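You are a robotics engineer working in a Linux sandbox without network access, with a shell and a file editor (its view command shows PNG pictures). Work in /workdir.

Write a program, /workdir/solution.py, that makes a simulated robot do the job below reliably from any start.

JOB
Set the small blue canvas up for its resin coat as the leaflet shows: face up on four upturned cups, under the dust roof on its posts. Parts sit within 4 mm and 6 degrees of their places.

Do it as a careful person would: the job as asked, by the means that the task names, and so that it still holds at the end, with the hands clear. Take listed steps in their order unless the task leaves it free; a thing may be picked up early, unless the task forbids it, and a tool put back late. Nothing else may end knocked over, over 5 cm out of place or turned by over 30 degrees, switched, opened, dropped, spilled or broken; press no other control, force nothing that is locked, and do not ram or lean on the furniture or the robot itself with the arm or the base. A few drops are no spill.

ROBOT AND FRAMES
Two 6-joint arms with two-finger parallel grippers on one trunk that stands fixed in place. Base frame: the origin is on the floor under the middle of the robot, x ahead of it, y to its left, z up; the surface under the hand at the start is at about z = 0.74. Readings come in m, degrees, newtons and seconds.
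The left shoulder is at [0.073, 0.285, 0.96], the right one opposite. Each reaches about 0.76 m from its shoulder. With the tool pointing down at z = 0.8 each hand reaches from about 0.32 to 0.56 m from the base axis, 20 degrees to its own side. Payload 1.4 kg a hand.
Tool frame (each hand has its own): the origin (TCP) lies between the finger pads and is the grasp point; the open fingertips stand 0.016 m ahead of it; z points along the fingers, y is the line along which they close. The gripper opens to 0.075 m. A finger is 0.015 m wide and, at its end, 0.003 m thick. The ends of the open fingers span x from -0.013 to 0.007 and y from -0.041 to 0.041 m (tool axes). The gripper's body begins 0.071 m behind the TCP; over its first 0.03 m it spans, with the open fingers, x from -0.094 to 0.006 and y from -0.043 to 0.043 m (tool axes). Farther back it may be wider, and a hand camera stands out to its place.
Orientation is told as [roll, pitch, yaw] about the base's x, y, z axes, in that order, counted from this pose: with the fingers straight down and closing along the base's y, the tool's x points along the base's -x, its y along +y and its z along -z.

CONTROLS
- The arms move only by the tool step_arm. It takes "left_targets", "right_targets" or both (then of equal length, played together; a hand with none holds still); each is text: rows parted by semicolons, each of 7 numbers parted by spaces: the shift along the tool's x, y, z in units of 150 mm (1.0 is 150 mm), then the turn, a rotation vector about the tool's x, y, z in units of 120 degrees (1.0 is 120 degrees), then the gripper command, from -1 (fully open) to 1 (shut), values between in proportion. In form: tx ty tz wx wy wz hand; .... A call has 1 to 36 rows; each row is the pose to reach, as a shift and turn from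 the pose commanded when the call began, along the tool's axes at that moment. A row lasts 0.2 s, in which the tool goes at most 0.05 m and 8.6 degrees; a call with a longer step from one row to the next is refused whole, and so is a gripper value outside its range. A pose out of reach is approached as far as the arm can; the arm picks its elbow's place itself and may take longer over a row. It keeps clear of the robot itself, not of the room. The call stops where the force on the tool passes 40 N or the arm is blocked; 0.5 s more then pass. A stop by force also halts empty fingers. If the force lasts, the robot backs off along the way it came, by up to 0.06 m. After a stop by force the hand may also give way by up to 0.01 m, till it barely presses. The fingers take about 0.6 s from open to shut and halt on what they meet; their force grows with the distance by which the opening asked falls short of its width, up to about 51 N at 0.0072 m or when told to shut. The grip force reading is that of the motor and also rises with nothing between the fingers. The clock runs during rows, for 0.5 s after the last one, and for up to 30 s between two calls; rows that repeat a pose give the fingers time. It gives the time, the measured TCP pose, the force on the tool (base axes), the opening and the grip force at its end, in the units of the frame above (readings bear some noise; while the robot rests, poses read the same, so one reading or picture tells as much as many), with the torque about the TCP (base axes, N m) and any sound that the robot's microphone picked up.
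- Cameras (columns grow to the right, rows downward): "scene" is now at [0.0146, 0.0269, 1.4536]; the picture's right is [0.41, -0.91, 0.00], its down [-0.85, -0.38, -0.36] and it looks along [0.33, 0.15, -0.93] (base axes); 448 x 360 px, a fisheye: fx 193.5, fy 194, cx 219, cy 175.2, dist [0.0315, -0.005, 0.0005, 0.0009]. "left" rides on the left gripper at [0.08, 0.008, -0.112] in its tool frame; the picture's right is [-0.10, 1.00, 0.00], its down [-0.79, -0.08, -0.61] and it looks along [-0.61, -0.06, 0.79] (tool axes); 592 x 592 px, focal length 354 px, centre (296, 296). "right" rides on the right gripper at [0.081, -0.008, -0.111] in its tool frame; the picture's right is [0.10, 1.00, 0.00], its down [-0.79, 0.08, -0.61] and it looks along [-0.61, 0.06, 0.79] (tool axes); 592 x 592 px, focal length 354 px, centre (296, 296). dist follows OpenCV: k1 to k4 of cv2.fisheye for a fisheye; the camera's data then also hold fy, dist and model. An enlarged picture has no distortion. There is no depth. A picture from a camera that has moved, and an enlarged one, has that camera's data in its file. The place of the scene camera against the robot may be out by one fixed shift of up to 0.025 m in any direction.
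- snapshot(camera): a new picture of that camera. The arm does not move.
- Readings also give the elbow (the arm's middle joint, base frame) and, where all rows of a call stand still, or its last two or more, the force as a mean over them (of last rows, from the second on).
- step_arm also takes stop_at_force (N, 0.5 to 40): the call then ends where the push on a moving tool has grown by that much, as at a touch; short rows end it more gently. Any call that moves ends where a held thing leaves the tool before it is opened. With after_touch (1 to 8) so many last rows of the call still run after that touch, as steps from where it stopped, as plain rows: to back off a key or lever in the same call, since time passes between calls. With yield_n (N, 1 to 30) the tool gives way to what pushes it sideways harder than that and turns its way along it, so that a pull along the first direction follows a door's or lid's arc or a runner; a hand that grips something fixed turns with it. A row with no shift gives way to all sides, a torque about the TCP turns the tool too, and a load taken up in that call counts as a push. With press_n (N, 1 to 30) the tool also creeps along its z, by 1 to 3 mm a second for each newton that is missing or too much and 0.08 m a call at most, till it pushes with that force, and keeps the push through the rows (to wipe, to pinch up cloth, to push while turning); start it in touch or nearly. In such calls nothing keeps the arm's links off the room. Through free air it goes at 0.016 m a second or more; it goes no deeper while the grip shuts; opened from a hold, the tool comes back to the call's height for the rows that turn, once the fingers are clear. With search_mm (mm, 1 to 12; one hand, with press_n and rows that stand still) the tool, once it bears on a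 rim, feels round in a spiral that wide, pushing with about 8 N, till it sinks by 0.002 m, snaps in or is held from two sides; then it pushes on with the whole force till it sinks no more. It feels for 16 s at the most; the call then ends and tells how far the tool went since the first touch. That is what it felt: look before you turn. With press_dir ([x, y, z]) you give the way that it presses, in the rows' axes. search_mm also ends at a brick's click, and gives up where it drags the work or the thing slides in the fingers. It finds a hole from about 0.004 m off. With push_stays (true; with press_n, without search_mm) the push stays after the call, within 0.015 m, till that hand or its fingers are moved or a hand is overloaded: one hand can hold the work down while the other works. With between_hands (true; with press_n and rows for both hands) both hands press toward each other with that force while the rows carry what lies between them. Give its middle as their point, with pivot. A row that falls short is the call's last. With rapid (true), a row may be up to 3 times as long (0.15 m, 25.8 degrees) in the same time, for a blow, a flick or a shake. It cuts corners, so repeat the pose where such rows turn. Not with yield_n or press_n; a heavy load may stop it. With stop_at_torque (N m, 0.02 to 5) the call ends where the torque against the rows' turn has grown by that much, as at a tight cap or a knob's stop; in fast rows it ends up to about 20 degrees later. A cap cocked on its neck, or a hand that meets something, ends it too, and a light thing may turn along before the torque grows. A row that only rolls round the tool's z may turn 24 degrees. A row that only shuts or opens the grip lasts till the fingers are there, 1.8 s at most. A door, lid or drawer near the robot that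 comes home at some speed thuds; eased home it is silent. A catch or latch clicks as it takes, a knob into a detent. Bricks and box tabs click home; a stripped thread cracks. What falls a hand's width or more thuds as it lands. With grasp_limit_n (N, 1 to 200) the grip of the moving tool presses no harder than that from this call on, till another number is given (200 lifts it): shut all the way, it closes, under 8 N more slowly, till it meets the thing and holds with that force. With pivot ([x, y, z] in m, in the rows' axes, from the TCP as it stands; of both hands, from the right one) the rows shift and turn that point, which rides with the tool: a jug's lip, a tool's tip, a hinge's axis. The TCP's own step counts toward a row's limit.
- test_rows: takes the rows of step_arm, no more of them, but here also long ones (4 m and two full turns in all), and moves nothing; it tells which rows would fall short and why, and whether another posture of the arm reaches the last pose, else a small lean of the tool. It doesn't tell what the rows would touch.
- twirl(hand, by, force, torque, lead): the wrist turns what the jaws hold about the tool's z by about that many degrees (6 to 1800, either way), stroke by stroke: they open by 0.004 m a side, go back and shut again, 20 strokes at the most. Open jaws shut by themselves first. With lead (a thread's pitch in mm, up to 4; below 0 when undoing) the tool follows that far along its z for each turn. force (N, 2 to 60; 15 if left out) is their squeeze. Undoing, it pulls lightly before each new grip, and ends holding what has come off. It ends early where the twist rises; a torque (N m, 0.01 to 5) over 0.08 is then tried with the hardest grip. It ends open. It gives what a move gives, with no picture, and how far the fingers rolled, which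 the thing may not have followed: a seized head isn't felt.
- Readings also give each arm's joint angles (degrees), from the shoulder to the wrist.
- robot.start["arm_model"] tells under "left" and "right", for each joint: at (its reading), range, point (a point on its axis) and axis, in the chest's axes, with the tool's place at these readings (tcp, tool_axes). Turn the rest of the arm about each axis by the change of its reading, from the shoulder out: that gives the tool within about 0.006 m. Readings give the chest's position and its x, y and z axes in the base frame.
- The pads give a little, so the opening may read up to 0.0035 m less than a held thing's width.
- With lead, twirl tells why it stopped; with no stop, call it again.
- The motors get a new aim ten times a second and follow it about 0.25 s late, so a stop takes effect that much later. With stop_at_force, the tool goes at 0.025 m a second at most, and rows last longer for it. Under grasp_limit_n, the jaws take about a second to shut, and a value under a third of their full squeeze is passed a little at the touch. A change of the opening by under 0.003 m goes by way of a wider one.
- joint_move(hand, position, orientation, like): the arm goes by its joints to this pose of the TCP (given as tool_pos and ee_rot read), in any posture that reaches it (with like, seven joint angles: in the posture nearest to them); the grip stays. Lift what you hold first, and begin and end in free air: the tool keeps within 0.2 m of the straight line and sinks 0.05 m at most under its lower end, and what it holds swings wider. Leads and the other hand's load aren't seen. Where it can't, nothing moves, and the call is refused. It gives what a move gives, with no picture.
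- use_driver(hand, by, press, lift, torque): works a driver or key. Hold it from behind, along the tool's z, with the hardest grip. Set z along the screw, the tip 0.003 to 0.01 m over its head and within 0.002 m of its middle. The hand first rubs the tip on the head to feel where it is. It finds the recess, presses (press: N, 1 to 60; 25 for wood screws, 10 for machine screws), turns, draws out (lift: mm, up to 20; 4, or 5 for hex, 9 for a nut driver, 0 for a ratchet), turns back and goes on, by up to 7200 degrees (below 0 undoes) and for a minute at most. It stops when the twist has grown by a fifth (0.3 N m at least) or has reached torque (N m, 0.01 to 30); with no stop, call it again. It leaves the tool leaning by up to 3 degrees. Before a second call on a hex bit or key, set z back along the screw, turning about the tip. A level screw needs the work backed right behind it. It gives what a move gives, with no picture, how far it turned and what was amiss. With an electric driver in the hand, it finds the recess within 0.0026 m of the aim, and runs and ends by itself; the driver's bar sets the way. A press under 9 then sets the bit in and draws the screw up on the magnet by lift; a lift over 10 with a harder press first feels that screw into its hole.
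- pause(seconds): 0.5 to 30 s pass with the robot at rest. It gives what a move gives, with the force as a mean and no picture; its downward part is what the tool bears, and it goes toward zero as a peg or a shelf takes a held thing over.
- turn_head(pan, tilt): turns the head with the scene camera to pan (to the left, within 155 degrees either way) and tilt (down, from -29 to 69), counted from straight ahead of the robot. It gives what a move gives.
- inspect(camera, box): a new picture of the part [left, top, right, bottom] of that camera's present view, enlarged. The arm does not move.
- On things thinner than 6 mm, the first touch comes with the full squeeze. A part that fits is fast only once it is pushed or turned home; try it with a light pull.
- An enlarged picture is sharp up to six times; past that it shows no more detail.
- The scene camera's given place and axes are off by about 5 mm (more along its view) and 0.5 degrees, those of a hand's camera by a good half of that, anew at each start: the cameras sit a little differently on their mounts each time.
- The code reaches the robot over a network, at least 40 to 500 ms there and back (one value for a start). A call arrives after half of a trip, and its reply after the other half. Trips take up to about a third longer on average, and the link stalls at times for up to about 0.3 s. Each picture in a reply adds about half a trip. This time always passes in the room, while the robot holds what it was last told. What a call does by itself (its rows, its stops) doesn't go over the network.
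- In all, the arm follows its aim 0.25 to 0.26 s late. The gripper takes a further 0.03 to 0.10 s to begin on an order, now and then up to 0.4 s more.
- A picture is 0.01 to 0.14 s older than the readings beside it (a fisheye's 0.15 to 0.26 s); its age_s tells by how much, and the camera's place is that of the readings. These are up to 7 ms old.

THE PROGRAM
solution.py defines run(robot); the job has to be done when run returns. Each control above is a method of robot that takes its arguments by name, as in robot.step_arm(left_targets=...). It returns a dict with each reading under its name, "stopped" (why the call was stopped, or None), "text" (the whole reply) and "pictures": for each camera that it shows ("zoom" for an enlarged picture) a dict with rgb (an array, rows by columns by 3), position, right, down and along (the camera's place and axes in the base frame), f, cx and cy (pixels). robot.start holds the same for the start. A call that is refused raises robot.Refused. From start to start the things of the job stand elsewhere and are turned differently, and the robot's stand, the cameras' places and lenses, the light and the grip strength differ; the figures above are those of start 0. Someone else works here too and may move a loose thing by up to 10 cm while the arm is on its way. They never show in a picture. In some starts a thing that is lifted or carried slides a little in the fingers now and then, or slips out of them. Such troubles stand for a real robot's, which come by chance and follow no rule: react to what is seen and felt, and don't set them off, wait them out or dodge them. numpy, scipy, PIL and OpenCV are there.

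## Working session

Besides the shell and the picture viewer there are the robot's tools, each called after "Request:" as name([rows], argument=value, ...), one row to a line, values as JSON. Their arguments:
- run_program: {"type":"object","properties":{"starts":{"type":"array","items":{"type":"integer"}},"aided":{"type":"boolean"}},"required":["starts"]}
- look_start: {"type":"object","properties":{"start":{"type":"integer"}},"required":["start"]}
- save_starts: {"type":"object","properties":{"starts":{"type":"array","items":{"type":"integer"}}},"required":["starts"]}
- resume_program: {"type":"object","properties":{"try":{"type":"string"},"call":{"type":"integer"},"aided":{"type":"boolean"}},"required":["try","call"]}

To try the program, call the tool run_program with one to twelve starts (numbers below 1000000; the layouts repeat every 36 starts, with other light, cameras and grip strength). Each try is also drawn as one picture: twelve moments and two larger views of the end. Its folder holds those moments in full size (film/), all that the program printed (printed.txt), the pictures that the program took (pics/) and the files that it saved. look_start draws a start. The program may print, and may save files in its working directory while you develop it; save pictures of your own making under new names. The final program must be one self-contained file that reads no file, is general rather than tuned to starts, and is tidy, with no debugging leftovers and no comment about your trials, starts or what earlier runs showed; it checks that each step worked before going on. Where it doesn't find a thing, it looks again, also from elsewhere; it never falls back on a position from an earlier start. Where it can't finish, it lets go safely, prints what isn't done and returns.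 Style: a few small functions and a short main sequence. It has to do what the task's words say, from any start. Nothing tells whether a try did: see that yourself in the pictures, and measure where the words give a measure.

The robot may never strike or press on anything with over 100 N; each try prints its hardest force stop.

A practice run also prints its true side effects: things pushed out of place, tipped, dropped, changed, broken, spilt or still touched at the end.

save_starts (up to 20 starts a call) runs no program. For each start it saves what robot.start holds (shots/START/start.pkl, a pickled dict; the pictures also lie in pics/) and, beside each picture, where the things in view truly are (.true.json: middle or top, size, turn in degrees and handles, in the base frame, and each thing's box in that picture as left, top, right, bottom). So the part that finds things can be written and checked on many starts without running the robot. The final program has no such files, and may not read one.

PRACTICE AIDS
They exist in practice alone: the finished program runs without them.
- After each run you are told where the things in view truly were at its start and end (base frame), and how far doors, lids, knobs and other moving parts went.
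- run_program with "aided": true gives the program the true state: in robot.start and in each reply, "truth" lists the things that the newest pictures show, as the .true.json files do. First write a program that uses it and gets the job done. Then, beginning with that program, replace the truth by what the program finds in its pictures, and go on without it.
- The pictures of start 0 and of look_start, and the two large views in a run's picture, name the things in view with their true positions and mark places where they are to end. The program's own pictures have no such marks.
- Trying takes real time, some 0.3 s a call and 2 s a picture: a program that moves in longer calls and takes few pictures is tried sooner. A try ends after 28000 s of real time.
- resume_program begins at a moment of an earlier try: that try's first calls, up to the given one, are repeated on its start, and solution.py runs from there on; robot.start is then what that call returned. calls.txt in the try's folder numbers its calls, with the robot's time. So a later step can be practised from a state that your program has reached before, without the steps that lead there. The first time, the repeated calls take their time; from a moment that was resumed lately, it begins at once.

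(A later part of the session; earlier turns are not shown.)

```bash
cd /workdir && cat src/50_arm.py src/60_bench.py
```

```text
# ---------------------------------------------------------------- moving an arm

# A fading shake of the joints' aims, about as wide as their friction, lets them settle.
SHAKE = np.array([.7, 1.8, -1.8, 1.3, .95, .95])
ROOM = [solid(1, 1.5, 0, TABLE, at=shift(1.1)), solid(.14, .41, 0, .84), rod(.06, 0, 1.6)]
# The space round the robot's body that its controller keeps the arms out of.
BODY = [solid(.168, .44, 0, .868)] + [rod(.06, 0, .973, (.06, .3 * side)) for side in SIDES.values()]


def camera_pose(picture):
    u, _, v = np.linalg.svd(np.array([picture["right"], picture["down"], picture["along"]]).T)
    return pose(picture["position"], u @ v)


class Arm:
    """One arm. Its poses are true ones, in the frame in which the head camera maps the table."""

    def __init__(self, bench, side):
        self.bench, self.side = bench, side
        self.error = np.zeros(9)  # the joints' offsets and the shoulder's shift
        self.local = pose()  # what the last look adds to these errors, near where it was taken
        self.aim = self.joints()  # the joint angles last ordered
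        self.aim_sure = self.calibrated = False
        self.opening = FULL_OPEN
        self.held = None  # the part in the fingers
        self.source = None  # the tool's pose where that was picked up
        self.taken = self.hold = None  # its pose in the tool's frame, as picked up and as last seen
        self.lens = bench.now["pictures"][side]
        mount = inv(self.reading()) @ camera_pose(self.lens)
        fingers = Fit(View(self.lens, mount), lambda _: finger_edges(self.width()), pose(), [.004] * 3 + [.05] * 3)
        self.mount = inv(fingers.at) @ mount if fingers.share > .5 else mount
        self.rest = np.array([75 * SIDES[side], -2, 100, 74, 0, 0])

    def reading(self):
        axes = Rotation.from_euler("xyz", self.bench.now[self.side + "_ee_rot"], degrees=True).as_matrix()
        return pose(self.bench.now[self.side + "_tool_pos"], axes) @ DOWN

    def width(self):
        return self.bench.now[self.side + "_grip_width"]

    def joints(self):
        return joint_angles(self.side, self.reading())

    def frames(self, q):
        base = self.local @ pose(self.error[6:])
        return [base @ at for at in links(self.side, q + self.error[:6])]

    def tool(self):
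        return self.frames(self.joints())[-1]

    def aimed(self):
        return self.frames(self.aim)[-1]

    def lead(self):
        """The move by which the aim is ahead of the tool, as under a load."""
        return self.aimed() @ inv(self.tool())

    def solve(self, tool):
        return joint_angles(self.side, inv(self.local @ pose(self.error[6:])) @ tool) - self.error[:6]

    def learn(self, sightings):
        """Fits the arm's errors to pairs of joint readings and true tool poses."""
        def misfit(error):
            gaps = [to_vector(inv(true) @ pose(error[6:]) @ links(self.side, q + error[:6])[-1])
                    / ([.0017] * 3 + [.3] * 3) for q, true in sightings]
            return np.concatenate(gaps + [error / [.5, .7, .7, 3, 2.5, 5, .02, .02, .005]])
        self.error = least_squares(misfit, self.error, x_scale=[1] * 6 + [.005] * 3, loss="soft_l1", f_scale=2).x

    def slack(self, q):
        """Degrees left to the nearest joint limit, or their like left to the robot's body."""
        true = q + self.error[:6] - np.clip(self.error[:6], -3, 3)
        joints = np.minimum(np.minimum(q, true) - LIMITS[0], LIMITS[1] - np.maximum(q, true)).min(-1)
        centres, radii = arm_balls(links(self.side, q), FULL_OPEN)
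        return np.minimum(joints, 1000 * ((distance(centres, BODY) - radii).min(-1) - .004))

    def clearance(self, q, solids, opening, berth=0):
        """The arm's least distance from some solids, with a wider berth for all but the fingers."""
        centres, radii = arm_balls(self.frames(q), opening)
        return (distance(centres, solids) - radii - berth * (radii > .01)).min(-1)

    def obstacles(self, *but):
        other = self.bench.arms["left" if self.side == "right" else "right"]
        centres, radii = arm_balls(other.frames(other.joints()), FULL_OPEN)
        low, high = (centres - radii[:, None]).min(0), (centres + radii[:, None]).max(0)
        return (ROOM + [(pose((low + high) / 2), (high - low) / 2, 0)]
                + [s for part in self.bench.parts if part not in (self.held, *but) for s in part.solids()])

    def strain(self, tools, opening, part, margin=1):
        """How awkward each tool pose is: near a joint's limit, near an obstacle, the wrist bent."""
        q = self.solve(tools)
        possible = np.all((q > LIMITS[0] - 5) & (q < LIMITS[1] + 5), -1)
        q, strain = q[possible], np.full(possible.shape, 1e3)
        tight = np.maximum(0, 1 - self.slack(q) / (14 * margin))
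        room = self.clearance(q, self.obstacles(part), opening, .016 * (margin - .5))
        near = np.maximum(0, 1 - room / (.012 * margin))
        straight = np.maximum(0, 80 - q[:, 2]) / 20
        strain[possible] = 10 * tight ** 2 + 10 * near ** 2 + straight ** 2 + norm(q[:, 4:] / [70, 110], axis=1) ** 2
        return strain

    def play(self, path, openings=None, **options):
        """Sends a list of joint angles as rows of tool poses."""
        openings = np.broadcast_to(self.opening if openings is None else openings, len(path))
        for first in range(0, len(path), 36):
            back = inv(links(self.side, self.aim)[-1])
            chunk = slice(first, first + 36)
            rows = [np.r_[to_vector(back @ at) / ([.15] * 3 + [120] * 3), np.clip(1 - 2 * gap / FULL_OPEN, -1, 1)]
                    for at, gap in zip(links(self.side, np.array(path[chunk]))[-1], openings[chunk])]
            text = "; ".join(" ".join(f"{value:.6f}" for value in row) for row in rows)
            reply = self.bench.call("step_arm", **{self.side + "_targets": text}, **options)
            self.aim, self.opening = path[chunk][-1], openings[chunk][-1]
            if self.held:
                self.held.at = self.tool() @ self.hold
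            if reply["stopped"] or "out of reach" in reply["text"]:
                self.aim, self.aim_sure = self.joints(), False
                raise Trouble(f"the {self.side} arm stopped: {reply['stopped'] or 'out of reach'}")

    def jump(self, q):
        """Goes by the robot's own joint move, after which the aim is known exactly."""
        at = links(self.side, q)[-1]
        angles = Rotation.from_matrix((at @ DOWN)[:3, :3]).as_euler("xyz", degrees=True)
        reply = self.bench.call("joint_move", hand=self.side, position=at[:3, 3].tolist(),
                                orientation=angles.tolist())
        self.aim_sure = not reply["stopped"] and abs(self.joints() - q).max() < 5
        self.aim = q if self.aim_sure else self.joints()

    def glide(self, target, pace=.008, settle=14, opening=None):
        """Moves the tool straight to a pose, or through poses, by pace a row, and lets it settle."""
        poses = target
        if np.ndim(target) == 2:
            start = self.aimed()
            move = to_vector(inv(start) @ target)
            poses = line(start, target, int(max(norm(move[:3]) / pace, norm(move[3:]) / 3)) + 1)
        path = self.solve(poses)
        if self.slack(path[-1]) < -3.5:
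            raise Trouble(f"the {self.side} arm cannot reach there")
        fade = np.r_[np.full(len(path), .8), np.linspace(1, 0, settle)] * bool(settle)
        path = np.vstack([path] + [path[-1]] * settle)
        if opening is not None:
            opening = np.pad(np.broadcast_to(opening, len(poses)), (0, settle), "edge")
        self.play(path + np.outer(fade * (-1) ** np.arange(len(path)), SHAKE), opening)
        if settle and norm((self.aimed() - self.tool())[:3, 3]) > .03:
            raise Trouble(f"the {self.side} hand has met something")

    def step(self, way, pace=.003, settle=16):
        self.glide(shift(*way) @ self.aimed(), pace, settle)

    def route(self, goal):
        """A bowed way in joint space that keeps the arm and its load clear of everything."""
        t = np.linspace(0, 1, 25)[:, None]
        straight, bows = self.aim + (goal - self.aim) * t, np.sin(np.pi * t * [1, 2, 3])
        solids, rng = self.obstacles(), np.random.default_rng(0)
        if self.held:
            load = apply(self.hold, self.held.shell())

        def costs(paths):
            frames = self.frames(paths)
            centres, radii = arm_balls(frames, self.width())
            room = (distance(centres, solids) - radii).min(-1)
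            tipping = 0
            if self.held:
                room = np.minimum(room, distance(apply(frames[-1], load), solids).min(-1))
                tipping = (1 - (frames[-1] @ self.hold)[..., 2, 2]).mean(-1)
            way = np.pad(np.cumsum(norm(np.diff(frames[-1][..., :3, 3], axis=-2), axis=-1), -1), ((0, 0), (1, 0)))
            wanted = np.minimum(.03, np.minimum(room[:, :1] + .4 * way, room[:, -1:] + .4 * (way[:, -1:] - way)))
            short = np.maximum(wanted - room, 0)
            over = np.maximum(min(0, self.slack(straight).min()) - self.slack(paths), 0)
            return (way[:, -1] + norm(np.diff(paths, axis=-2), axis=-1).sum(-1) / 400 + 3 * tipping
                    + 30 * short.max(-1) + 60 * short.mean(-1) + .2 * over.max(-1)), short.max(-1)

        best, spread = np.zeros((3, 6)), np.outer([1, .5, .35], [6, 16, 16, 16, 6, 6])
        for attempt in range(30):
            tries = np.concatenate([[best], best + rng.standard_normal((50, 3, 6)) * spread * rng.random((50, 1, 1))])
            cost, short = costs(straight + bows @ tries)
            best, spread = tries[cost.argmin()], spread * .93
            if attempt >= 5 and short[cost.argmin()] < .004:
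                break
        if short[cost.argmin()] > .022:
            raise Trouble(f"the {self.side} arm finds no clear way")
        return straight + bows @ best

    def travel(self, goal, opening=None):
        """Goes through free air to a tool pose or to joint angles, starting and ending gently."""
        self.local = pose()
        if not self.aim_sure:
            self.jump(self.joints())
        path = self.route(self.solve(goal) if goal.ndim == 2 else goal)
        tools = links(self.side, path)[-1]
        moves = np.array([to_vector(step) for step in inv(tools[:-1]) @ tools[1:]])
        effort = np.r_[0, np.cumsum(np.max([norm(moves[:, :3], axis=1) / .04, norm(moves[:, 3:], axis=1) / 7.5,
                                            abs(np.diff(path, axis=0)).max(1) / 10], 0) + 1e-6)]
        count = int(effort[-1]) + 4
        speed = np.minimum(np.minimum(np.arange(count), np.arange(count)[::-1]) + 1, 4)
        marks = np.cumsum(speed) / speed.sum() * effort[-1]
        self.play(np.array([np.interp(marks, effort, joint) for joint in path.T]).T, opening)

    def park(self):
        if abs(self.aim - self.rest).max() > 3:
            self.travel(self.rest)

    def grip(self, opening, force=200, rows=4):
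        self.play([self.aim] * rows, opening, grasp_limit_n=force)

    def look(self, points=None):
        """A picture from the hand, enlarged round these points if any are given, with the hand itself masked."""
        tool, bench = self.tool(), self.bench
        if points is None:
            picture = bench.call("snapshot", camera=self.side)["pictures"][self.side]
        else:
            picture = bench.enlarge(self.side, View(self.lens, tool @ self.mount).pixels(points))
        view = View(picture, tool @ self.mount)
        for block, side in itertools.product(HAND_MASK, (1, -1)):
            view.cover(apply(tool, (np.array(block) / 1000 + [0, self.width() / 2, 0]) * [1, side, 1]))
        return view

    def register(self, part, metres=.004, degrees=.5, needed=True, points=None):
        """Looks at a mapped part and sets the hand's pose, which may be out by that much, right by it."""
        view = self.look(points)
        spread = about(inv(part.at) @ pose(view.at[:3, 3]), [metres, metres, .6 * metres] + [degrees] * 3)
        fit = Fit(view, part.unhidden(part.at, self.bench.parts), part.at, spread)
        if fit.share > .5:
            self.local, spread = part.at @ inv(fit.at) @ self.local, fit.spread
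        elif needed:
            raise Trouble(f"the {part.name} is not where it was")
        view.at = self.tool() @ self.mount
        return view, spread

    def calibrate(self):
        """Looks at the tray from several sides to learn how the true pose differs from the readings."""
        tray, sightings, self.error = self.bench.the("tray"), [], np.zeros(9)
        around, tilt, roll = np.random.default_rng(0).uniform([-120, -20, -25], [120, 30, 25], (600, 3)).T
        choices = self.solve(pose(tray.at[:3, 3]) @ turn("z", around) @ turn("y", -tilt) @ turn("x", roll)
                             @ DOWN @ pose(-apply(self.mount, [0, -.07, .29])))
        choices = choices[(self.slack(choices) > 15) & (self.clearance(choices, self.obstacles(), FULL_OPEN) > .07)]
        if len(choices) < 4:  # the tray is out of this arm's reach
            return
        novelty = -abs(choices[:, 4:]).sum(1)
        for _ in range(4):
            q = choices[novelty.argmax()]
            novelty = np.minimum(novelty if sightings else np.inf, norm((choices - q) * [1, 1, 1, 1, 1, .5], axis=1))
            self.travel(q)
            self.register(tray, *((.008, 2) if sightings else (.016, 4)))
            sightings.append((self.joints(), self.tool()))
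            self.learn(sightings)
        self.park()
        if apart(self.bench.refit(tray).at, tray.at) > .002:
            raise Trouble("the tray has been moved")
        self.calibrated = True

# ---------------------------------------------------------------- the table as the head camera sees it

NEARBY, ON_TABLE, ROUGHLY = np.outer([1, 3, 8], [.002, .002, 0, 0, 0, 1])
ASKEW = [.006, .006, .002, 4, 4, 4]
GRID = np.stack(np.meshgrid(np.arange(.17, .8, .008), np.arange(-.8, .56, .008), TABLE), -1)[:, :, 0]
STANDING = {"canvas": shift(z=BLOCK_TOP), "post": shift(z=FLOOR)}
FALLEN = {"cup": [shift(-.02, 0, .0255) @ turn("y", 98), shift(z=CUP_HEIGHT) @ DOWN],
          "post": [shift(-.06, 0, .008) @ turn("y", 90)]}


class Bench:
    """The robot, its latest readings and a map of the parts."""

    def __init__(self, robot):
        self.robot, self.now, self.parts = robot, robot.start, []
        self.arms = {side: Arm(self, side) for side in SIDES}
        self.fisheye = self.head = self.first = None  # the head camera's lens, pose and first overview

    def call(self, control, **arguments):
        try:
            reply = getattr(self.robot, control)(**arguments)
        except self.robot.Refused as refusal:
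            raise Trouble(f"{control} was refused: {refusal}") from None
        if "left_tool_pos" in reply:
            self.now = reply
        return reply

    def all(self, name):
        return [part for part in self.parts if part.name == name]

    def the(self, name):
        return self.all(name)[0]

    def holder(self, part):
        return next((arm for arm in self.arms.values() if arm.held is part), None)

    def face(self, pan, tilt):
        self.call("turn_head", pan=pan, tilt=tilt)
        self.call("pause", seconds=1)
        self.fisheye = self.call("snapshot", camera="scene")["pictures"]["scene"]
        self.head = camera_pose(self.fisheye)

    def enlarge(self, camera, pixels):
        size = np.array(self.robot.start["pictures"][camera]["rgb"].shape[1::-1])
        low, high = np.clip(pixels.min(0), 0, size), np.clip(pixels.max(0), 0, size)
        half = np.minimum(np.maximum((high - low) * .55 + 4, size[1] / 11), size / 2)
        middle = np.clip((low + high) / 2, half, size - half)
        box = np.r_[middle - half, middle + half].astype(int).tolist()
        return self.call("inspect", camera=camera, box=box)["pictures"]["zoom"]

    def picture(self, points):
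        lens, local = self.fisheye, apply(inv(self.head), points)
        radius = norm(local[:, :2], axis=1, keepdims=True)
        angle = np.arctan2(radius, local[:, 2:])
        bent = angle * (1 + sum(k * angle ** (2 * i + 2) for i, k in enumerate(lens["dist"])))
        return self.enlarge("scene", [lens["cx"], lens["cy"]] + local[:, :2] / radius * bent * [lens["f"], lens["fy"]])

    def view(self, picture):
        view = View(picture, self.head)
        for arm in self.arms.values():
            centres, radii = arm_balls(arm.frames(arm.joints()), arm.width())
            rim = ring(1, 0, ANY, gap=.3)[:, :3] @ self.head[:3, :3].T
            for centre, radius in zip(centres, radii):
                view.cover(centre + rim * (1.15 * radius + .003))
        return view

    def look(self, points):
        """An enlarged picture of these points from the head, with the arms masked."""
        return self.view(self.picture(points))

    def overview(self):
        """The whole table with the arms out of the way, joined from enlarged pictures."""
        for arm in self.arms.values():
            arm.park()
        whole = {"rgb": np.zeros((560, 1240, 3), np.uint8), "f": 540, "cx": 620, "cy": 280}
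        for y in (-.62, .38, .05, -.28):
            tile = self.picture([(x, y + d, TABLE) for x in (.2, .8) for d in (-.2, .2)])
            scale = whole["f"] / tile["f"]
            place = [whole[c] - .5 - scale * (tile[c] - .5) for c in ("cx", "cy")]
            cv2.warpAffine(np.ascontiguousarray(tile["rgb"], np.uint8), np.c_[np.eye(2) * scale, place], (1240, 560),
                           whole["rgb"], borderMode=cv2.BORDER_TRANSPARENT)
        return self.view(whole)

    def fit(self, view, part, guess, spread=ON_TABLE, shape=None):
        """Fits a part near a guess; the spread is about its middle, along the table's axes."""
        middle = pose(part.corners(pose()).mean(0), guess[:3, :3].T)
        return Fit(view, shape or part.unhidden(guess, self.parts), guess, about(middle, spread))

    def refit(self, part, guess=None, spread=ON_TABLE):
        """Fits a part near where it is expected, in an enlarged picture."""
        guess = part.at if guess is None else guess
        room = np.vstack([part.corners(shift(*corner * spread[0]) @ guess) for corner in CORNERS])
        return self.fit(self.look(room), part, guess, spread)

    def seek(self, view, part, stance=pose(), shape=None, turns=None):
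        """The likeliest poses of a part anywhere on the table, the best first."""
        turns = turn("z", np.arange(0, part.period or 1, 6.) if turns is None else turns)
        guesses = candidates(view, shape or part.edges, part.warmth, GRID, turns @ stance, 10)
        return sorted((self.fit(view, part, at, shape=shape) for at in guesses), key=lambda fit: -fit.count * fit.share)

    def add(self, name, at):
        part = Part(name, at)
        fit = self.refit(part)
        part.at, part.lost = fit.at, fit.share < .45
        self.parts.append(part)
        return part

    def survey(self):
        """Maps all parts, after setting the head camera's pose right by the tray, which lies level."""
        self.parts = []
        view, tray = self.overview(), Part("tray")
        seen = self.refit(tray, self.seek(view, tray)[0].at, [.015, .015, .015, .5, .5, 2]).at
        level = shift(*seen[:2, 3], TABLE) @ turn("z", yaw(seen))
        self.head = view.at = level @ inv(seen) @ self.head
        self.first = view
        self.add("tray", level)
        canvas = self.add("canvas", self.seek(view, Part("canvas"), STANDING["canvas"])[0].at)
        self.add("roof", self.seek(view, Part("roof"))[0].at)
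        holder = Part("holder", self.seek(view, Part("holder"), shape=full_holder_edges)[0].at)
        self.parts += [holder, Part("block", canvas.at @ inv(STANDING["canvas"]))]
        for slot in sorted(apply(holder.at, np.c_[SLOTS, [FLOOR] * 4]), key=norm):
            self.add("post", pose(slot))
        for fit in self.seek(view, Part("cup"))[:4]:
            self.add("cup", fit.at)
        leaflets = self.seek(view, Part("leaflet"), turns=np.arange(-114, -62, 4))
        self.parts.append(Part("leaflet", leaflets[0].at))

    def guesses(self, view, part):
        """Where in a view, apart from others of its kind, a part may stand or have fallen, each with its spread."""
        for other in self.all(part.name):
            if other is not part and not other.lost:
                view.cover(np.vstack([other.corners(shift(*corner * .003) @ other.at) for corner in CORNERS]))
        found = [(fit.at, ON_TABLE) for fit in self.seek(view, part, STANDING.get(part.name, pose()))[:2]]
        view.cover(self.the("leaflet").corners()[:8])
        for stance in FALLEN.get(part.name, []):
            found += [(fit.at, ASKEW) for fit in self.seek(view, part, stance, turns=np.arange(0, 360, 8))[:2]]
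        return found

    def settle_on(self, part, fits, enough):
        """Takes the best of some fits as a part's pose, if it is good enough; what sits in the tray goes along."""
        best = max(fits, key=Fit.merit, default=None)
        part.touched = part.lost = best is None or best.share < enough
        if not part.lost:
            for rider in [other for other in self.parts if part.name == "tray" and self.seated(other, .03)]:
                rider.at = best.at @ inv(part.at) @ rider.at
            part.at = best.at
        return not part.lost

    def relocate(self, view, part):
        """Looks for a part round where it was and, unless it is plainly there, all over the table."""
        near = max((self.refit(part, spread=spread) for spread in (ON_TABLE, ROUGHLY)), key=Fit.merit)
        self.settle_on(part, [near], .5)
        if not self.seated(part, .02 if part.period else .005) and near.share < .8:
            far = [self.refit(part, *guess) for guess in self.guesses(view.changed_since(self.first), part)]
            self.settle_on(part, [near] + [fit for fit in far if fit.share > near.share + .2], .6)

    def update(self):
        """Looks at every part again, and more closely at those that were touched or seem to have moved."""
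        view = self.overview()
        for part in self.parts:
            if (part.place is not None or part.name == "tray") and not self.holder(part):
                fit = self.fit(view, part, part.at, NEARBY)
                still = fit.hidden or (fit.share > .5 and apart(fit.at, part.at) < .002)
                if part.touched or part.lost or not (still or self.covered(part)):
                    self.relocate(view, part)

    def scout(self, part):
        """Looks for a part that the head does not see, with the hands' cameras from above."""
        for arm, swing in itertools.product(self.arms.values(), (-30, 30)):
            arm.travel(np.r_[swing, arm.rest[1:]], FULL_OPEN)
            view = arm.look()
            arm.park()
            if self.settle_on(part, [self.fit(view, part, *guess) for guess in self.guesses(view, part)], .8):
                return
        raise Trouble(f"the {part.name} is not to be found")

    def goal(self, part):
        return self.the("tray").at @ part.stop

    def covered(self, part):
        """Whether a part sits in the tray under the canvas or the roof."""
        return self.seated(part, .01) and any(
            self.seated(cover, .045) and cover.at[2, 3] > part.at[2, 3] + .01
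            for cover in self.all("roof") + self.all("canvas") * (part.name == "cup"))

    def seated(self, part, tolerance):
        """Whether a part lies level at its place, to so many metres and as many degrees as millimetres."""
        if part.place is None or part.lost or self.holder(part):
            return False
        off = inv(self.the("tray").at @ part.place) @ part.at
        return lean(off) < 5 and max(norm(off[:3, 3]), abs(wrap(yaw(off), part.period or 1)) / 1000) < tolerance
```

```bash
cd /workdir && cat src/70_handle.py
```

```text
# ---------------------------------------------------------------- picking up

# name: heights of the pinch, opening on the way, grip force, width when held, lift that frees it
GRIPS = {"cup": ([.033], .07, 10, .044, .025), "post": ([.075, .087, .099], .036, 60, .012, .045),
         "roof": ([.042], .06, 60, .028, .03), "canvas": ([], FULL_OPEN, 20, CANVAS_THICK, .045)}
APPROACH = .07  # the length of the straight way to a pinch
OUTSIDE = shift(z=-.034)  # from a finger under the canvas to one clear of it
SHORT = .009  # laid this far short of its place, the canvas's far edge comes down on the cups' flat tops
TOO_HARD = 60  # a strain at which a hand would meet a joint's limit or another part


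def ways(bench, way, *what):
    """How each calibrated arm would do something, the least strain first."""
    arms = [arm for arm in bench.arms.values() if arm.calibrated]
    options = [(strain, arm, *how) for arm in arms for strain, *how in [way(arm, *what)]]
    return sorted(options + [(TOO_HARD,)], key=lambda option: option[0])


def least_strain(bench, way, *what):
    return ways(bench, way, *what)[0][0]


def easiest(bench, way, part):
    """The arm that does something with the least strain, and how it does it."""
    _, *how = ways(bench, way, part)[0]
    if not how:
        raise Trouble(f"no arm gets at the {part.name}")
    log('   easiest', how[0].side, round(_, 1))
    return how


TILTS, AROUND = np.r_[-10:85:5, 90:350:10], np.arange(-180, 180, 9)


def pinches(part):
    """Tool poses on a round part, by kind (height and tilt) and by side, and how unhandy each kind is."""
    tilts = TILTS if lean(part.at) > 20 else TILTS[TILTS < 70]
    heights, tilts = np.array(list(itertools.product(GRIPS[part.name][0], tilts))).T
    grasps = np.array([shift(z=height) @ turn("z", AROUND) @ turn("y", -tilt) @ DOWN @ inv(PINCH)
                       for height, tilt in zip(heights, tilts)])
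    return grasps, np.minimum(wrap(tilts) ** 2 / 900, 4) + 20 * heights


def reaching(arm, part, at, grasps):
    """The strain of each grasp on a part at that pose: coming, holding and lifting, with its foot in sight."""
    _, opening, _, _, lift = GRIPS[part.name]
    sight = np.linspace(apply(at, [0, 0, .02]), (at @ grasps @ arm.mount)[..., :3, 3], 24)[2:12]
    screens = arm.obstacles(part, arm.bench.the("tray"), arm.bench.the("holder"))
    hidden = np.clip(1.5 - distance(sight, screens).min(0) / .008, 0, 1.5)
    below = inv(grasps @ arm.mount) @ [0, 0, -.026, 1]
    unseen = np.maximum(np.degrees(np.arctan2(-below[..., 1], below[..., 2])) - 35, 0) * (lean(at) < 20)
    tools = [shift(z=lift) @ at @ grasps] + [at @ grasps @ shift(z=-back) for back in np.linspace(0, APPROACH, 4)]
    return arm.strain(np.array(tools), opening, part).max(0) + 6 * hidden ** 2 + .7 * unseen ** 2


def top_pinch(arm, part, *ends):
    """The easiest pinch that takes a part to its goal, or between two poses: its strain and the tool's pose on it."""
    grasps, unhandy = pinches(part)
    here, there = (reaching(arm, part, at, grasps) for at in ends or (part.at, arm.bench.goal(part)))
    strain = here + (there.min(1) + unhandy)[:, None]
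    return strain.min(), grasps[np.unravel_index(strain.argmin(), strain.shape)]


def next_socket(bench, post):
    """A post's own socket or, if that is easier, a free one in which it can change hands."""
    def strain(place):
        stops = [post.at, tray @ place] + [tray @ post.place] * (place is not post.place)
        return sum(least_strain(bench, top_pinch, post, *ends) for ends in zip(stops, stops[1:]))
    tray = bench.the("tray").at
    free = [other.place for other in bench.all("post") if not bench.seated(other, .02)]
    return min(free, key=strain) if strain(post.place) > 4 else post.place


def half_way(arm, part):
    """For a fallen part, the easiest way to lay it so that it can be stood up: strain, grasp, the tool's last pose."""
    grasps, _ = pinches(part)
    here, there = (reaching(arm, part, at, grasps) for at in (part.at, arm.bench.goal(part)))
    options = []
    for spot, heading in itertools.product((part.home, part.corners().mean(0)), range(0, 360, 15)):
        rest = shift(*spot[:2], TABLE + .002) @ turn("z", heading) @ FALLEN[part.name][0]
        level = grasps[:, AROUND % 180 == 0]
        laid = reaching(arm, part, rest, level)
        first, second = (strain.min(1) + laid.min(1) for strain in (here, there))
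        kind = first.argmin()
        options.append(((first.min() + second.min()) / 2, grasps[kind, here[kind].argmin()],
                        rest @ level[kind, laid[kind].argmin()]))
    return min(options, key=lambda option: option[0])


def take(arm, part, hold):
    """Shuts the fingers on a part and lifts it free."""
    _, _, force, width, lift = GRIPS[part.name]
    arm.grip(0, force, 8)
    if abs(arm.width() - width) > .006:
        raise Trouble(f"the fingers missed the {part.name}")
    arm.held, arm.source, arm.taken, arm.hold = part, arm.tool(), hold, hold
    arm.step((0, 0, lift), settle=2)


def pinch(arm, part, grasp):
    """Comes down on a part, looking twice on the way, and takes it."""
    arm.travel(part.at @ grasp @ shift(z=-APPROACH), GRIPS[part.name][1])
    arm.register(part, .006)
    arm.glide(part.at @ grasp @ shift(z=-.03), settle=8)
    arm.register(part, .002)
    arm.glide(part.at @ grasp)
    take(arm, part, inv(arm.tool()) @ part.at)


def pick_from_above(bench, part):
    arm, grasp = easiest(bench, top_pinch, part)
    pinch(arm, part, grasp)


def tipping(at, pitch):
    """Openings, and the canvas's poses as if held, as a pitched hand shuts on its edge and so tips it up."""
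    def hinge(x, degrees):
        return shift(x) @ turn("y", degrees) @ shift(-x)
    pivot = .05 if at[2, 3] < TABLE + .04 else CANVAS_HALF  # the block's far edge, or its own on the cups
    rows = np.arange(20)
    tipped = np.interp(rows, [0, 12, 19], [-3.7, min(pitch, 8), pitch])
    askew = np.radians(pitch - tipped)
    snug = (CANVAS_THICK + .02 * np.sin(askew)) / np.cos(askew) - .005
    openings = snug + (FULL_OPEN - snug) * np.maximum(1 - rows / 12, 0)
    raised = np.array([shift(z=max(opening - CANVAS_THICK, 0) / 2) for opening in openings])
    return openings, at @ hinge(pivot, tipped) @ hinge(-CANVAS_HALF, pitch - tipped) @ raised


def edge_ways(arm, at, grasps, short=0):
    """For each pinch on the canvas lying there, or that far short of it: its strain, the best side and pitch."""
    ways = [(at @ turn("z", side) @ shift(-short), pitch) for side in range(0, 360, 90) for pitch in range(6, 30, 2)]
    strain, canvas = [], arm.bench.the("canvas")
    for way in ways:
        under, shut = tipping(*way)[1][[0, -1], None] @ grasps
        tools = np.array([under @ OUTSIDE, under, shut])
        strain.append(arm.strain(tools, FULL_OPEN, canvas, .5).max(0) + (way[1] / 13) ** 3)
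    return np.min(strain, 0), [ways[i] for i in np.argmin(strain, 0)]


def edge_pinch(arm, canvas):
    """The easiest pinch on the canvas's edge: its strain, the tool's pose on the canvas, the side and pitch."""
    slants, rolls = np.array(list(itertools.product(range(-40, 41, 5), (90, -90)))).T
    grasps = (shift(.012 - CANVAS_HALF, 0, CANVAS_THICK / 2) @ turn("z", slants) @ turn("y", 90)
              @ turn("z", rolls) @ inv(PINCH))
    here, ways = edge_ways(arm, canvas.at, grasps)
    strain = here + edge_ways(arm, arm.bench.goal(canvas), grasps, SHORT)[0] + (slants / 25) ** 2
    return strain.min(), grasps[strain.argmin()], ways[strain.argmin()]


def pick_by_edge(bench, canvas):
    """Slips a finger under the canvas and pinches its edge, with the hand as flat as the arm allows."""
    arm, grasp, way = easiest(bench, edge_pinch, canvas)
    openings, poses = tipping(*way)
    tools = poses @ grasp
    log('   way', round(yaw(way[0])), way[1], 'slant', round(np.degrees(np.arctan2(grasp[1, 2], grasp[0, 2]))))
    arm.travel(shift(z=.025) @ tools[0] @ OUTSIDE, FULL_OPEN)
    fit = bench.refit(canvas)
    if not fit.hidden and (fit.share < .5 or apart(fit.at, canvas.at) > .003):
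        raise Trouble("the canvas is not where it was")
    arm.glide(tools[0] @ OUTSIDE, settle=12)
    lead = arm.lead()
    arm.glide(lead @ tools[0], .005, 10)
    arm.glide(lead @ tools, settle=4, opening=openings)
    take(arm, canvas, inv(grasp))


# ---------------------------------------------------------------- putting in place

SLIDE = np.array([.002, .001, .003, 1, 2.5, 1])  # how a held part may lie off, in the tool's axes
SKEW = np.array([.005, 0, .005, .7, 4, .7])  # the same for the canvas, as the head sees it
INWARD = [.0017, .0017, .003, 0]  # a post's aim on each try; a foot that meets the rim slides outward


def fit_held(arm, view, hold, spread):
    at = arm.tool() @ hold
    return Fit(view, arm.held.unhidden(at, arm.bench.parts), at, about(inv(hold) @ PINCH, spread))


def find_held(arm, view, spread):
    """Fits the held part as it lay in the fingers or, if that fits better, slid and swung about the pinch."""
    best = fit_held(arm, view, arm.taken, spread)
    if best.share < .8:
        swung = PINCH @ turn("y", np.arange(-60, 61, 15)) @ inv(PINCH) @ arm.taken
        other = max((fit_held(arm, view, hold, spread * [3, 1, 3, 1, 3, 1]) for hold in swung), key=Fit.merit)
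        if other.merit() > max(best.merit() + .1, .5):
            best, arm.taken = other, inv(arm.tool()) @ other.at
    if best.share < .45:
        raise Trouble(f"the {arm.held.name} is not to be seen in the fingers")
    return best


def from_head(arm):
    """The head's view of the held part and its place, set right by the tray."""
    bench, tray = arm.bench, arm.bench.the("tray")
    view = bench.look(np.vstack([arm.held.corners(), apply(bench.goal(arm.held), np.c_[CORNERS * .03, [0] * 4])]))
    seen = bench.fit(view, tray, tray.at, NEARBY)
    if seen.share > .45:
        view.at = tray.at @ inv(seen.at) @ view.at
    elif not seen.hidden:
        raise Trouble("the tray is not where it was")
    return view


def feel(arm):
    """Looks how the held part lies in the fingers and over the tray."""
    part, bench, tray = arm.held, arm.bench, arm.bench.the("tray")
    view, doubt = arm.register(tray, needed=part.name == "post")
    fit = find_held(arm, from_head(arm), SKEW) if part.name == "canvas" else find_held(arm, view, SLIDE)
    part.at, shape = fit.at, part.unhidden(fit.at, bench.parts)
    if part.name == "post":  # its width, enlarged, tells how far off its foot is
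        mouth = apply(bench.goal(part), np.c_[CORNERS * .012, [SOCKET_DEPTH] * 4])
        hold = inv(arm.tool()) @ fit.at
        close, _ = arm.register(tray, .001, .1, False, np.vstack([mouth, apply(fit.at, [0, 0, .055])]))
        view.at, fit = close.at, fit_held(arm, close, hold, SLIDE)
        fit = Fit(view, shape, fit.at, fit.spread)
    elif part.name == "cup":
        fit = Fit(from_head(arm), shape, fit.at, np.c_[fit.spread, about(inv(fit.at) @ tray.at, 1) @ doubt])
    elif part.name == "roof":
        fit = bench.fit(from_head(arm), part, fit.at, [.005, .005, 0, .7, .7, 4])
    part.at = fit.at if fit.share > .45 else part.at
    arm.hold = inv(arm.tool()) @ part.at


def hover(arm, target):
    arm.travel(target @ inv(arm.hold))
    arm.step((0, 0, 0), settle=10)
    feel(arm)


def bring(arm, part, height):
    """Carries a part over its place, turned the way that is easiest as it lies in the fingers."""
    turns = turn("z", np.arange(0, 360, part.period or 6))
    strain = reaching(arm, part, arm.bench.goal(part), turns @ inv(arm.hold))
    part.stop = part.stop @ turns[strain.argmin()]
    hover(arm, shift(z=height + .018) @ arm.bench.goal(part))


def align(arm, target, tolerance):
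    """Brings the held part to the target by sight; returns what is left of its offset."""
    part = arm.held
    for gains in [(1, 1)] + [(.8, .5)] * 6:
        way = to_vector(inv(part.at) @ target)
        if norm(way[3:]) > 10 or norm(way[:2]) > .025:
            raise Trouble(f"the {part.name} has slid in the fingers")
        arm.glide(part.at @ from_vector(way * np.repeat(gains, 3)) @ inv(part.at) @ arm.aimed(), .004, 16)
        feel(arm)
        miss = (part.at - target)[:3, 3]
        log('   miss', miss * 1000, to_vector(inv(part.at) @ target)[3:])
        if norm(miss[:2]) < tolerance and abs(miss[2]) < .004 and norm(to_vector(inv(part.at) @ target)[3:]) < 3:
            break
    if norm(miss[:2]) > 3 * tolerance:
        raise Trouble(f"the {part.name} does not come over its place")
    return miss


def withdraw(arm, way):
    """Shifts the tool that way, as far as the arm reaches."""
    poses = line(arm.aimed(), shift(*way) @ arm.aimed(), 10)
    poses = poses[np.minimum.accumulate(arm.slack(arm.solve(poses))) > -3]
    if len(poses):
        arm.glide(poses, settle=2)


def release(arm, opening):
    arm.held = None
    arm.grip(opening)
    withdraw(arm, -.05 * arm.tool()[:3, 2])


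def put_down(arm, tool):
    """Lowers the held part until the tool has that pose, and lets go."""
    arm.travel(shift(z=.05) @ tool)
    arm.glide(tool, .004)
    release(arm, GRIPS[arm.held.name][1])


def turn_round(bench, part):
    arm, grasp, tool = easiest(bench, half_way, part)
    pinch(arm, part, grasp)
    put_down(arm, tool)


def set_down(arm, part):
    """Sets a cup on its pad or, in two stages because of its skirt, the roof on the posts."""
    heights, drop = ([SKIRT + .012, .009], .002) if part.name == "roof" else ([.012], 0)
    bring(arm, part, heights[0])
    for height in heights:
        miss = align(arm, shift(z=height) @ arm.bench.goal(part), .002)
    arm.step((0, 0, drop - heights[-1]) - .7 * miss, .002, 8)
    log('sunk to', brief(part.at))
    release(arm, GRIPS[part.name][1])


def plant(arm, post):
    """Lowers a post into its socket, at first by little, to see that it has not met the rim."""
    bring(arm, post, SOCKET_DEPTH + .007)
    mouth = shift(z=SOCKET_DEPTH) @ arm.bench.goal(post)
    miss = align(arm, shift(z=.007) @ mouth, .0012)
    inward = np.cross((0, 0, 1), arm.frames(arm.aim)[0][:3, 1]) * INWARD[(post.tries - 1) % len(INWARD)]
    for aside in (inward - .6 * miss, -.5 * inward, 0 * inward, 0 * inward):
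        sunk = (mouth - post.at)[2, 3]
        depth, pace, play = (SOCKET_DEPTH, .002, .008) if sunk > .0035 else (.007, .001, .003)
        if apart(post.at, mouth) > play or sunk > SOCKET_DEPTH - .004:
            break
        arm.step((*aside[:2], sunk - depth), pace, 8)
        arm.register(arm.bench.the("tray"), .002, needed=False)
        post.at = arm.tool() @ arm.hold
        log('   foot', (post.at - mouth)[:3, 3] * 1000)
    if apart(post.at, mouth) > .008 or (mouth - post.at)[2, 3] < SOCKET_DEPTH / 2:
        raise Trouble("a post does not enter its socket")
    release(arm, GRIPS["post"][1])


def lay(arm, canvas):
    """Rests the canvas's far edge on the cups, a little short of its place, and lets the near edge down."""
    way = edge_ways(arm, arm.bench.goal(canvas), inv(arm.hold)[None], SHORT)[1][0]
    log('   lay', round(yaw(way[0])), way[1])
    openings, poses = tipping(*way)
    hover(arm, shift(z=.037) @ poses[-1])
    align(arm, shift(z=.012) @ poses[-1], .002)
    tools, lead = poses[::-1] @ inv(arm.hold), arm.lead()
    arm.glide(lead @ tools[0], .002, 6)
    arm.held = None
    arm.glide(line(lead, pose(), len(tools)) @ tools, settle=10, opening=openings[::-1])
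    arm.glide(arm.aimed() @ OUTSIDE, .004, 4)


def edge_push(arm, canvas):
    """The easiest push of both fingertips on the edge that is farthest out: its strain, last pose and direction."""
    goal = arm.bench.goal(canvas)
    side = min(goal @ turn("z", np.arange(0, 360, 90)), key=lambda at: (inv(at) @ canvas.at)[0, 3])
    way = max(-apply(inv(side), canvas.corners())[:, 0].min() - CANVAS_HALF, 0) + .008
    finger = np.vstack([np.linspace(FINGER[i], FINGER[i + 1], 20) for i in (0, 3, 4)]) * [1, 0, 1]
    tilts, rolls = np.array([(tilt, 0) for tilt in range(30, 75, 5)] + [(tilt, 180) for tilt in range(-30, 60, 5)]).T
    ends = side @ turn("y", -tilts) @ DOWN @ turn("z", rolls)
    x, _, z = np.moveaxis(apply(inv(side) @ ends, finger), -1, 0)
    z -= z.min(1, keepdims=True)
    front = np.where(z < .012, x, -1)
    tips = apply(inv(side) @ ends, finger)[..., 2].min(1)
    ends[:, :3, 3] = apply(side, np.c_[-CANVAS_HALF - front.max(1), 0 * tips, .006 - tips])
    overhang = np.maximum(np.where(rolls, 5, 45) - tilts, 0)
    strain = (arm.strain(np.array([ends, shift(*-way * side[:3, 0]) @ ends]), FULL_OPEN, canvas, .7).max(0)
              + (overhang / 20) ** 2)
    return strain.min(), ends[strain.argmin()], side[:3, 0], way


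def nudge(bench, canvas):
    """Slides the canvas on the cups, watched from the head, until it is square and in place that way."""
    arm, end, along, way = easiest(bench, edge_push, canvas)
    start = shift(*-way * along) @ end
    log('   push', along, round(way * 1000), 'tool z', end[:3, 2], 'x', end[:3, 0])
    arm.travel(shift(z=.035) @ start, FULL_OPEN)
    arm.register(bench.the("tray"), needed=False)
    arm.glide(start, .005, 8)
    way -= .005
    for _ in range(6):
        arm.step(way * along, .0015, 10)
        fit = bench.refit(canvas, shift(*along * ((bench.goal(canvas) - canvas.at)[:3, 3] @ along)) @ canvas.at)
        way = (bench.goal(canvas) - fit.at)[:3, 3] @ along - .0005
        log('   left', round(way * 1000 + .5, 1))
        if fit.share < .5 or way < .0007:
            break
    canvas.at = fit.at
    arm.step(-.008 * along, settle=0)
    withdraw(arm, (0, 0, .03))
```

```bash
cd /workdir && cat src/80_job.py src/dev.py
```

```text
# ---------------------------------------------------------------- the job

# The leaflet's steps: the kind of part, its places in the tray, their height, how to pick and to put it.
STEPS = [("cup", PADS, FLOOR, pick_from_above, set_down),
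         ("canvas", [(0, 0)], FLOOR + CUP_HEIGHT, pick_by_edge, lay),
         ("post", SOCKETS, FLOOR, pick_from_above, plant),
         ("roof", [(0, 0)], FLOOR + POST_LENGTH - SKIRT, pick_from_above, set_down)]
TOLERANCE = {"cup": .0035, "canvas": .0025, "post": .005, "roof": .003}
TRIES = 10


def plan(bench):
    """Gives each part its place, the farthest first, and lists the moves in their order."""
    def remoteness(at):
        return apart(at, links("right", np.zeros(6))[0])
    moves = []
    for name, spots, height, pick, put in STEPS:
        parts = sorted(bench.all(name), key=lambda part: remoteness(part.at), reverse=name == "cup")
        places = sorted((shift(*spot, height) for spot in spots), key=lambda at: -remoteness(bench.the("tray").at @ at))
        for part, place in zip(parts, places):
            part.home, part.place, part.stop = part.at[:3, 3], place, place
            moves.append((part, pick, put))
    return moves


def back_off(arm):
    """Gets a hand clear after a trouble, with what it still holds; what it has lost is expected below."""
    part, bench = arm.held, arm.bench
    if part or abs(arm.aim - arm.rest).max() > 3:
        bench.call("pause", seconds=1.5)
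        if part and arm.width() > .005:
            return withdraw(arm, (0, 0, .035))
        if part:
            level = bench.goal(part)[2, 3] if apart(part.at, bench.goal(part)) < .06 else part.home[2]
            part.at = shift(*part.at[:2, 3], level) @ turn("z", yaw(part.at))
        release(arm, max(arm.opening, min(arm.width() + .03, FULL_OPEN)))


def within_reach(bench, way, part):
    return least_strain(bench, way, part) < TOO_HARD / 2


def move(bench, part, pick, put):
    """One try at bringing a part to its place, or at least nearer to it."""
    part.tries += 1
    for needed in (bench.the("tray"), part):
        if needed.lost:
            bench.scout(needed)
    part.touched = bench.the("tray").touched = True
    fallen = part.name in FALLEN and lean(part.at) > 45 and not bench.holder(part)
    if fallen and part.name == "post" and not within_reach(bench, top_pinch, part):
        part.at = part.at @ shift(z=POST_LENGTH) @ DOWN
    if fallen and not within_reach(bench, top_pinch, part):
        turn_round(bench, part)
    elif part.name == "canvas" and bench.seated(part, .045) and within_reach(bench, edge_push, part):
        nudge(bench, part)
    elif not bench.seated(part, TOLERANCE[part.name]):
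        if not bench.holder(part):
            part.stop = next_socket(bench, part) if part.name == "post" else part.place
            pick(bench, part)
        put(bench.holder(part), part)
        part.at = bench.goal(part)


def undone(bench, moves):
    """The moves still to make, in their order, but first that of a part already in hand."""
    left = [entry for entry in moves if not bench.seated(entry[0], TOLERANCE[entry[0].name])]
    return sorted(left, key=lambda entry: not bench.holder(entry[0]))


def work(bench, moves):
    """Makes the moves, and looks after each one whether it and all before it still hold."""
    while (left := undone(bench, moves)) and (part := left[0][0]).tries < TRIES:
        if not attempt(move, bench, *left[0]):
            for arm in bench.arms.values():
                attempt(back_off, arm)
        if not bench.holder(part) or part.tries % 2 == 0:
            attempt(bench.update)


def attempt(action, *arguments):
    try:
        action(*arguments)
    except Trouble as trouble:
        print("Trouble:", trouble)
        return False
    return True


def prepare(bench):
    """Maps the table, again with the head turned otherwise where a part is not seen, and calibrates the arms."""
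    for pan, tilt in [(-10, 58), (-25, 52), (-8, 55)]:
        bench.face(pan, tilt)
        bench.survey()
        if not any(part.lost for part in bench.parts):
            break
    for arm, _ in itertools.product(bench.arms.values(), range(3)):
        if not (arm.calibrated or bench.the("tray").lost or attempt(arm.calibrate)):
            attempt(bench.update)


def run(robot):
    bench = Bench(robot)
    prepare(bench)
    moves = plan(bench)
    work(bench, moves)
    for arm in bench.arms.values():
        if arm.held:
            attempt(put_down, arm, arm.source)
        attempt(arm.park)
    left = [part.name for part, _, _ in undone(bench, moves)]
    print("Not in place: " + ", ".join(left) if left else "The canvas lies on its cups under the roof.")


# ======== development logging (not part of the final program)
import pickle, sys, os, time, traceback
np.set_printoptions(precision=1, suppress=True, linewidth=200)
MM = np.array([1000, 1000, 1000, 1, 1, 1])
_log = open('log.txt', 'w'); _S = dict(n=0, call=0, truth=[], bench=None)
def log(*a):
    b = _S['bench']
    print(f"[{_S['call']} {b.now['time_s'] if b else 0:.0f}s]", *a, file=_log, flush=True)
def brief(at): return f"{(at[:3,3]*1000).round(1)} yaw {yaw(at):.1f} lean {lean(at):.1f}"
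def _err(part, at, t):
    b = _S['bench']; tr = [x for x in _S['truth'] if x['name'] == 'drip tray']
    if tr: _S['tray'] = tr[0]
    if not b.all('tray') or 'tray' not in _S or not t['size']: return ''
    return 1000 * (apply(at, [0, 0, t['size'][2] / 2]) - apply(b.the('tray').at, [0, 0, .013]) - t['centre'] + _S['tray']['centre'])
_fit0 = Fit.__init__
def _fit(self, view, shape, guess, spread):
    _fit0(self, view, shape, guess, spread); views = [view]
    fr = sys._getframe(1); names = []; part = None
    while fr and len(names) < 4:
        names += [fr.f_code.co_name] * (fr.f_code.co_name not in ('fit', '<genexpr>', 'fit_held', '<listcomp>')); part = part or fr.f_locals.get('part'); fr = fr.f_back
    if 'seek' in names or (names[0] == 'find_held' and sys._getframe(2).f_code.co_name == '<genexpr>' and self.share < .55): return
    if names[0] == 'update' and (self.hidden or (self.share > .5 and apart(self.at, guess) < .002)): return
    _S['n'] += 1; nm = getattr(part, 'name', '')
    t = [x for x in _S['truth'] if nm and x['name'].split()[-1] == nm]
    t = min(t, key=lambda x: norm(np.array(x['centre'][:2]) - self.at[:2, 3])) if t else None
    log(f"  fit{_S['n']} {names[1]}/{names[0]} {nm} sh {self.share:.2f} n {self.count} {brief(self.at)} d {((self.at-guess)[:3,3]*1000).round(1)}",
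        f"T {[round(c*1000) for c in t['centre']]} {t['yaw']} {t['tilt']} E {_err(part, self.at, t)}" if t else '')
    ims = []
    for v in views:
        e = shape((inv(self.at) @ v.at)[:3, 3])
        if not len(e): continue
        px = v.pixels(apply(self.at, e[:, :3])); ok = sample(v.free, px[None])[0] > 0
        img = np.ascontiguousarray(v.rgb, np.uint8).copy()
        cv2.drawContours(img, cv2.findContours(v.free, cv2.RETR_LIST, cv2.CHAIN_APPROX_SIMPLE)[0], -1, (255, 255, 0), 1)
        for p in px[ok]: cv2.circle(img, (int(p[0] * 16), int(p[1] * 16)), 12, (255, 0, 0), -1, cv2.LINE_AA, 4)
        ims.append(np.pad(img, ((0, max(0, 592 - img.shape[0])), (0, 0), (0, 0)))[:592])
    if ims: cv2.imwrite(f"fit{_S['n']:03d}.jpg", np.hstack(ims)[..., ::-1], [cv2.IMWRITE_JPEG_QUALITY, 90])
    b = _S['bench']
    with open('fits.pkl', 'ab') as f:
        pickle.dump(dict(n=_S['n'], name=nm, by=names, guess=guess, spread=spread, at=self.at, share=self.share, truth=_S['truth'],
                     parts=[(p.name, p.at, p is part) for p in b.parts] if b else [],
                     views=[(cv2.imencode('.png', np.dstack([np.uint8(v.rgb), v.free]))[1], v.at, v.f, v.centre) for v in views]), f)
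Fit.__init__ = _fit
_call0 = Bench.call
def _call(self, control, **k):
    _S['bench'] = self; _S['call'] += 1
    r = _call0(self, control, **k)
    if r.get('truth') and r.get('pictures'): _S['truth'] = r['truth']
    if hasattr(self, 'arms') and self.parts:
        with open('states.pkl', 'ab') as f:
            pickle.dump((_S['call'], dict(head=self.head, fisheye={**self.fisheye, 'rgb': None},
                parts=[{k: v for k, v in vars(p).items() if k not in ('edges', 'body', 'period', 'warmth')} for p in self.parts],
                arms={s: {**{k: v for k, v in vars(a).items() if k not in ('bench', 'lens')}, 'held': self.parts.index(a.held) if a.held else None} for s, a in self.arms.items()})), f)
    if r.get('stopped'): log('STOPPED', control, r['stopped'])
    snd = [l for l in r['text'].splitlines() if 'sound' in l.lower() or 'heard' in l.lower()]
    if snd: log('SOUND', snd)
    return r
Bench.call = _call
def _trouble(self, *a):
    Exception.__init__(self, *a); log('TROUBLE', *a)
Trouble.__init__ = _trouble
_learn0 = Arm.learn
def _learn(self, s):
    _learn0(self, s); log('  learn', self.side, 'err', self.error * ([1] * 6 + [1000] * 3))
Arm.learn = _learn
_play0 = Arm.play
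def _play(self, path, *a, **k):
    try: _play0(self, path, *a, **k)
    finally:
        n = self.bench.now; t = self.tool(); c = self.frames(self.aim)[-1]
        log(f" {sys._getframe(2).f_code.co_name}/{sys._getframe(1).f_code.co_name} {self.side[0]} n{len(path)}", t[:3, 3] * 1000, 'lag', (t - c)[:3, 3] * 1000, 'q', self.joints().round(0).astype(int),
            f"w {self.width()*1000:.1f} g {n[self.side+'_finger_force']} F", n[self.side + '_force'])
Arm.play = _play
_move0 = move
def move(bench, part, *a):
    log('==', part.name, brief(part.at), '->', brief(bench.goal(part)))
    return _move0(bench, part, *a)
_survey0 = Bench.survey
def _survey(self):
    pickle.dump(_S['truth'], open('truth0.pkl', 'wb')); _survey0(self)
Bench.survey = _survey
def restore(robot):
    import base64
    st = pickle.loads(base64.b64decode(STATE)); b = Bench.__new__(Bench); b.robot = robot; b.now = robot.pause(seconds=.5); _S['call'] = CALL0 + 1
    b.head, b.fisheye, b.parts, b.arms = st['head'], {**st['fisheye'], 'rgb': np.zeros((360, 448, 3))}, [], {}
    LENS = {s: robot.snapshot(camera=s)['pictures'][s] for s in ('left', 'right', 'scene')}; robot.start['pictures'] = LENS; _S['call'] += 3
    for d in st['parts']:
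        b.parts.append(Part(d['name'])); vars(b.parts[-1]).update(d)
    for s, d in st['arms'].items():
        a = b.arms[s] = Arm.__new__(Arm); vars(a).update(d); a.bench = b; a.lens = LENS[s]; a.held = None if d['held'] is None else b.parts[d['held']]
    _S['bench'] = b
    return b, [(p, pick, put) for name, _, _, pick, put in STEPS for p in sorted(b.all(name), key=lambda p: -apart(b.goal(p), links('right', np.zeros(6))[0]))]
```

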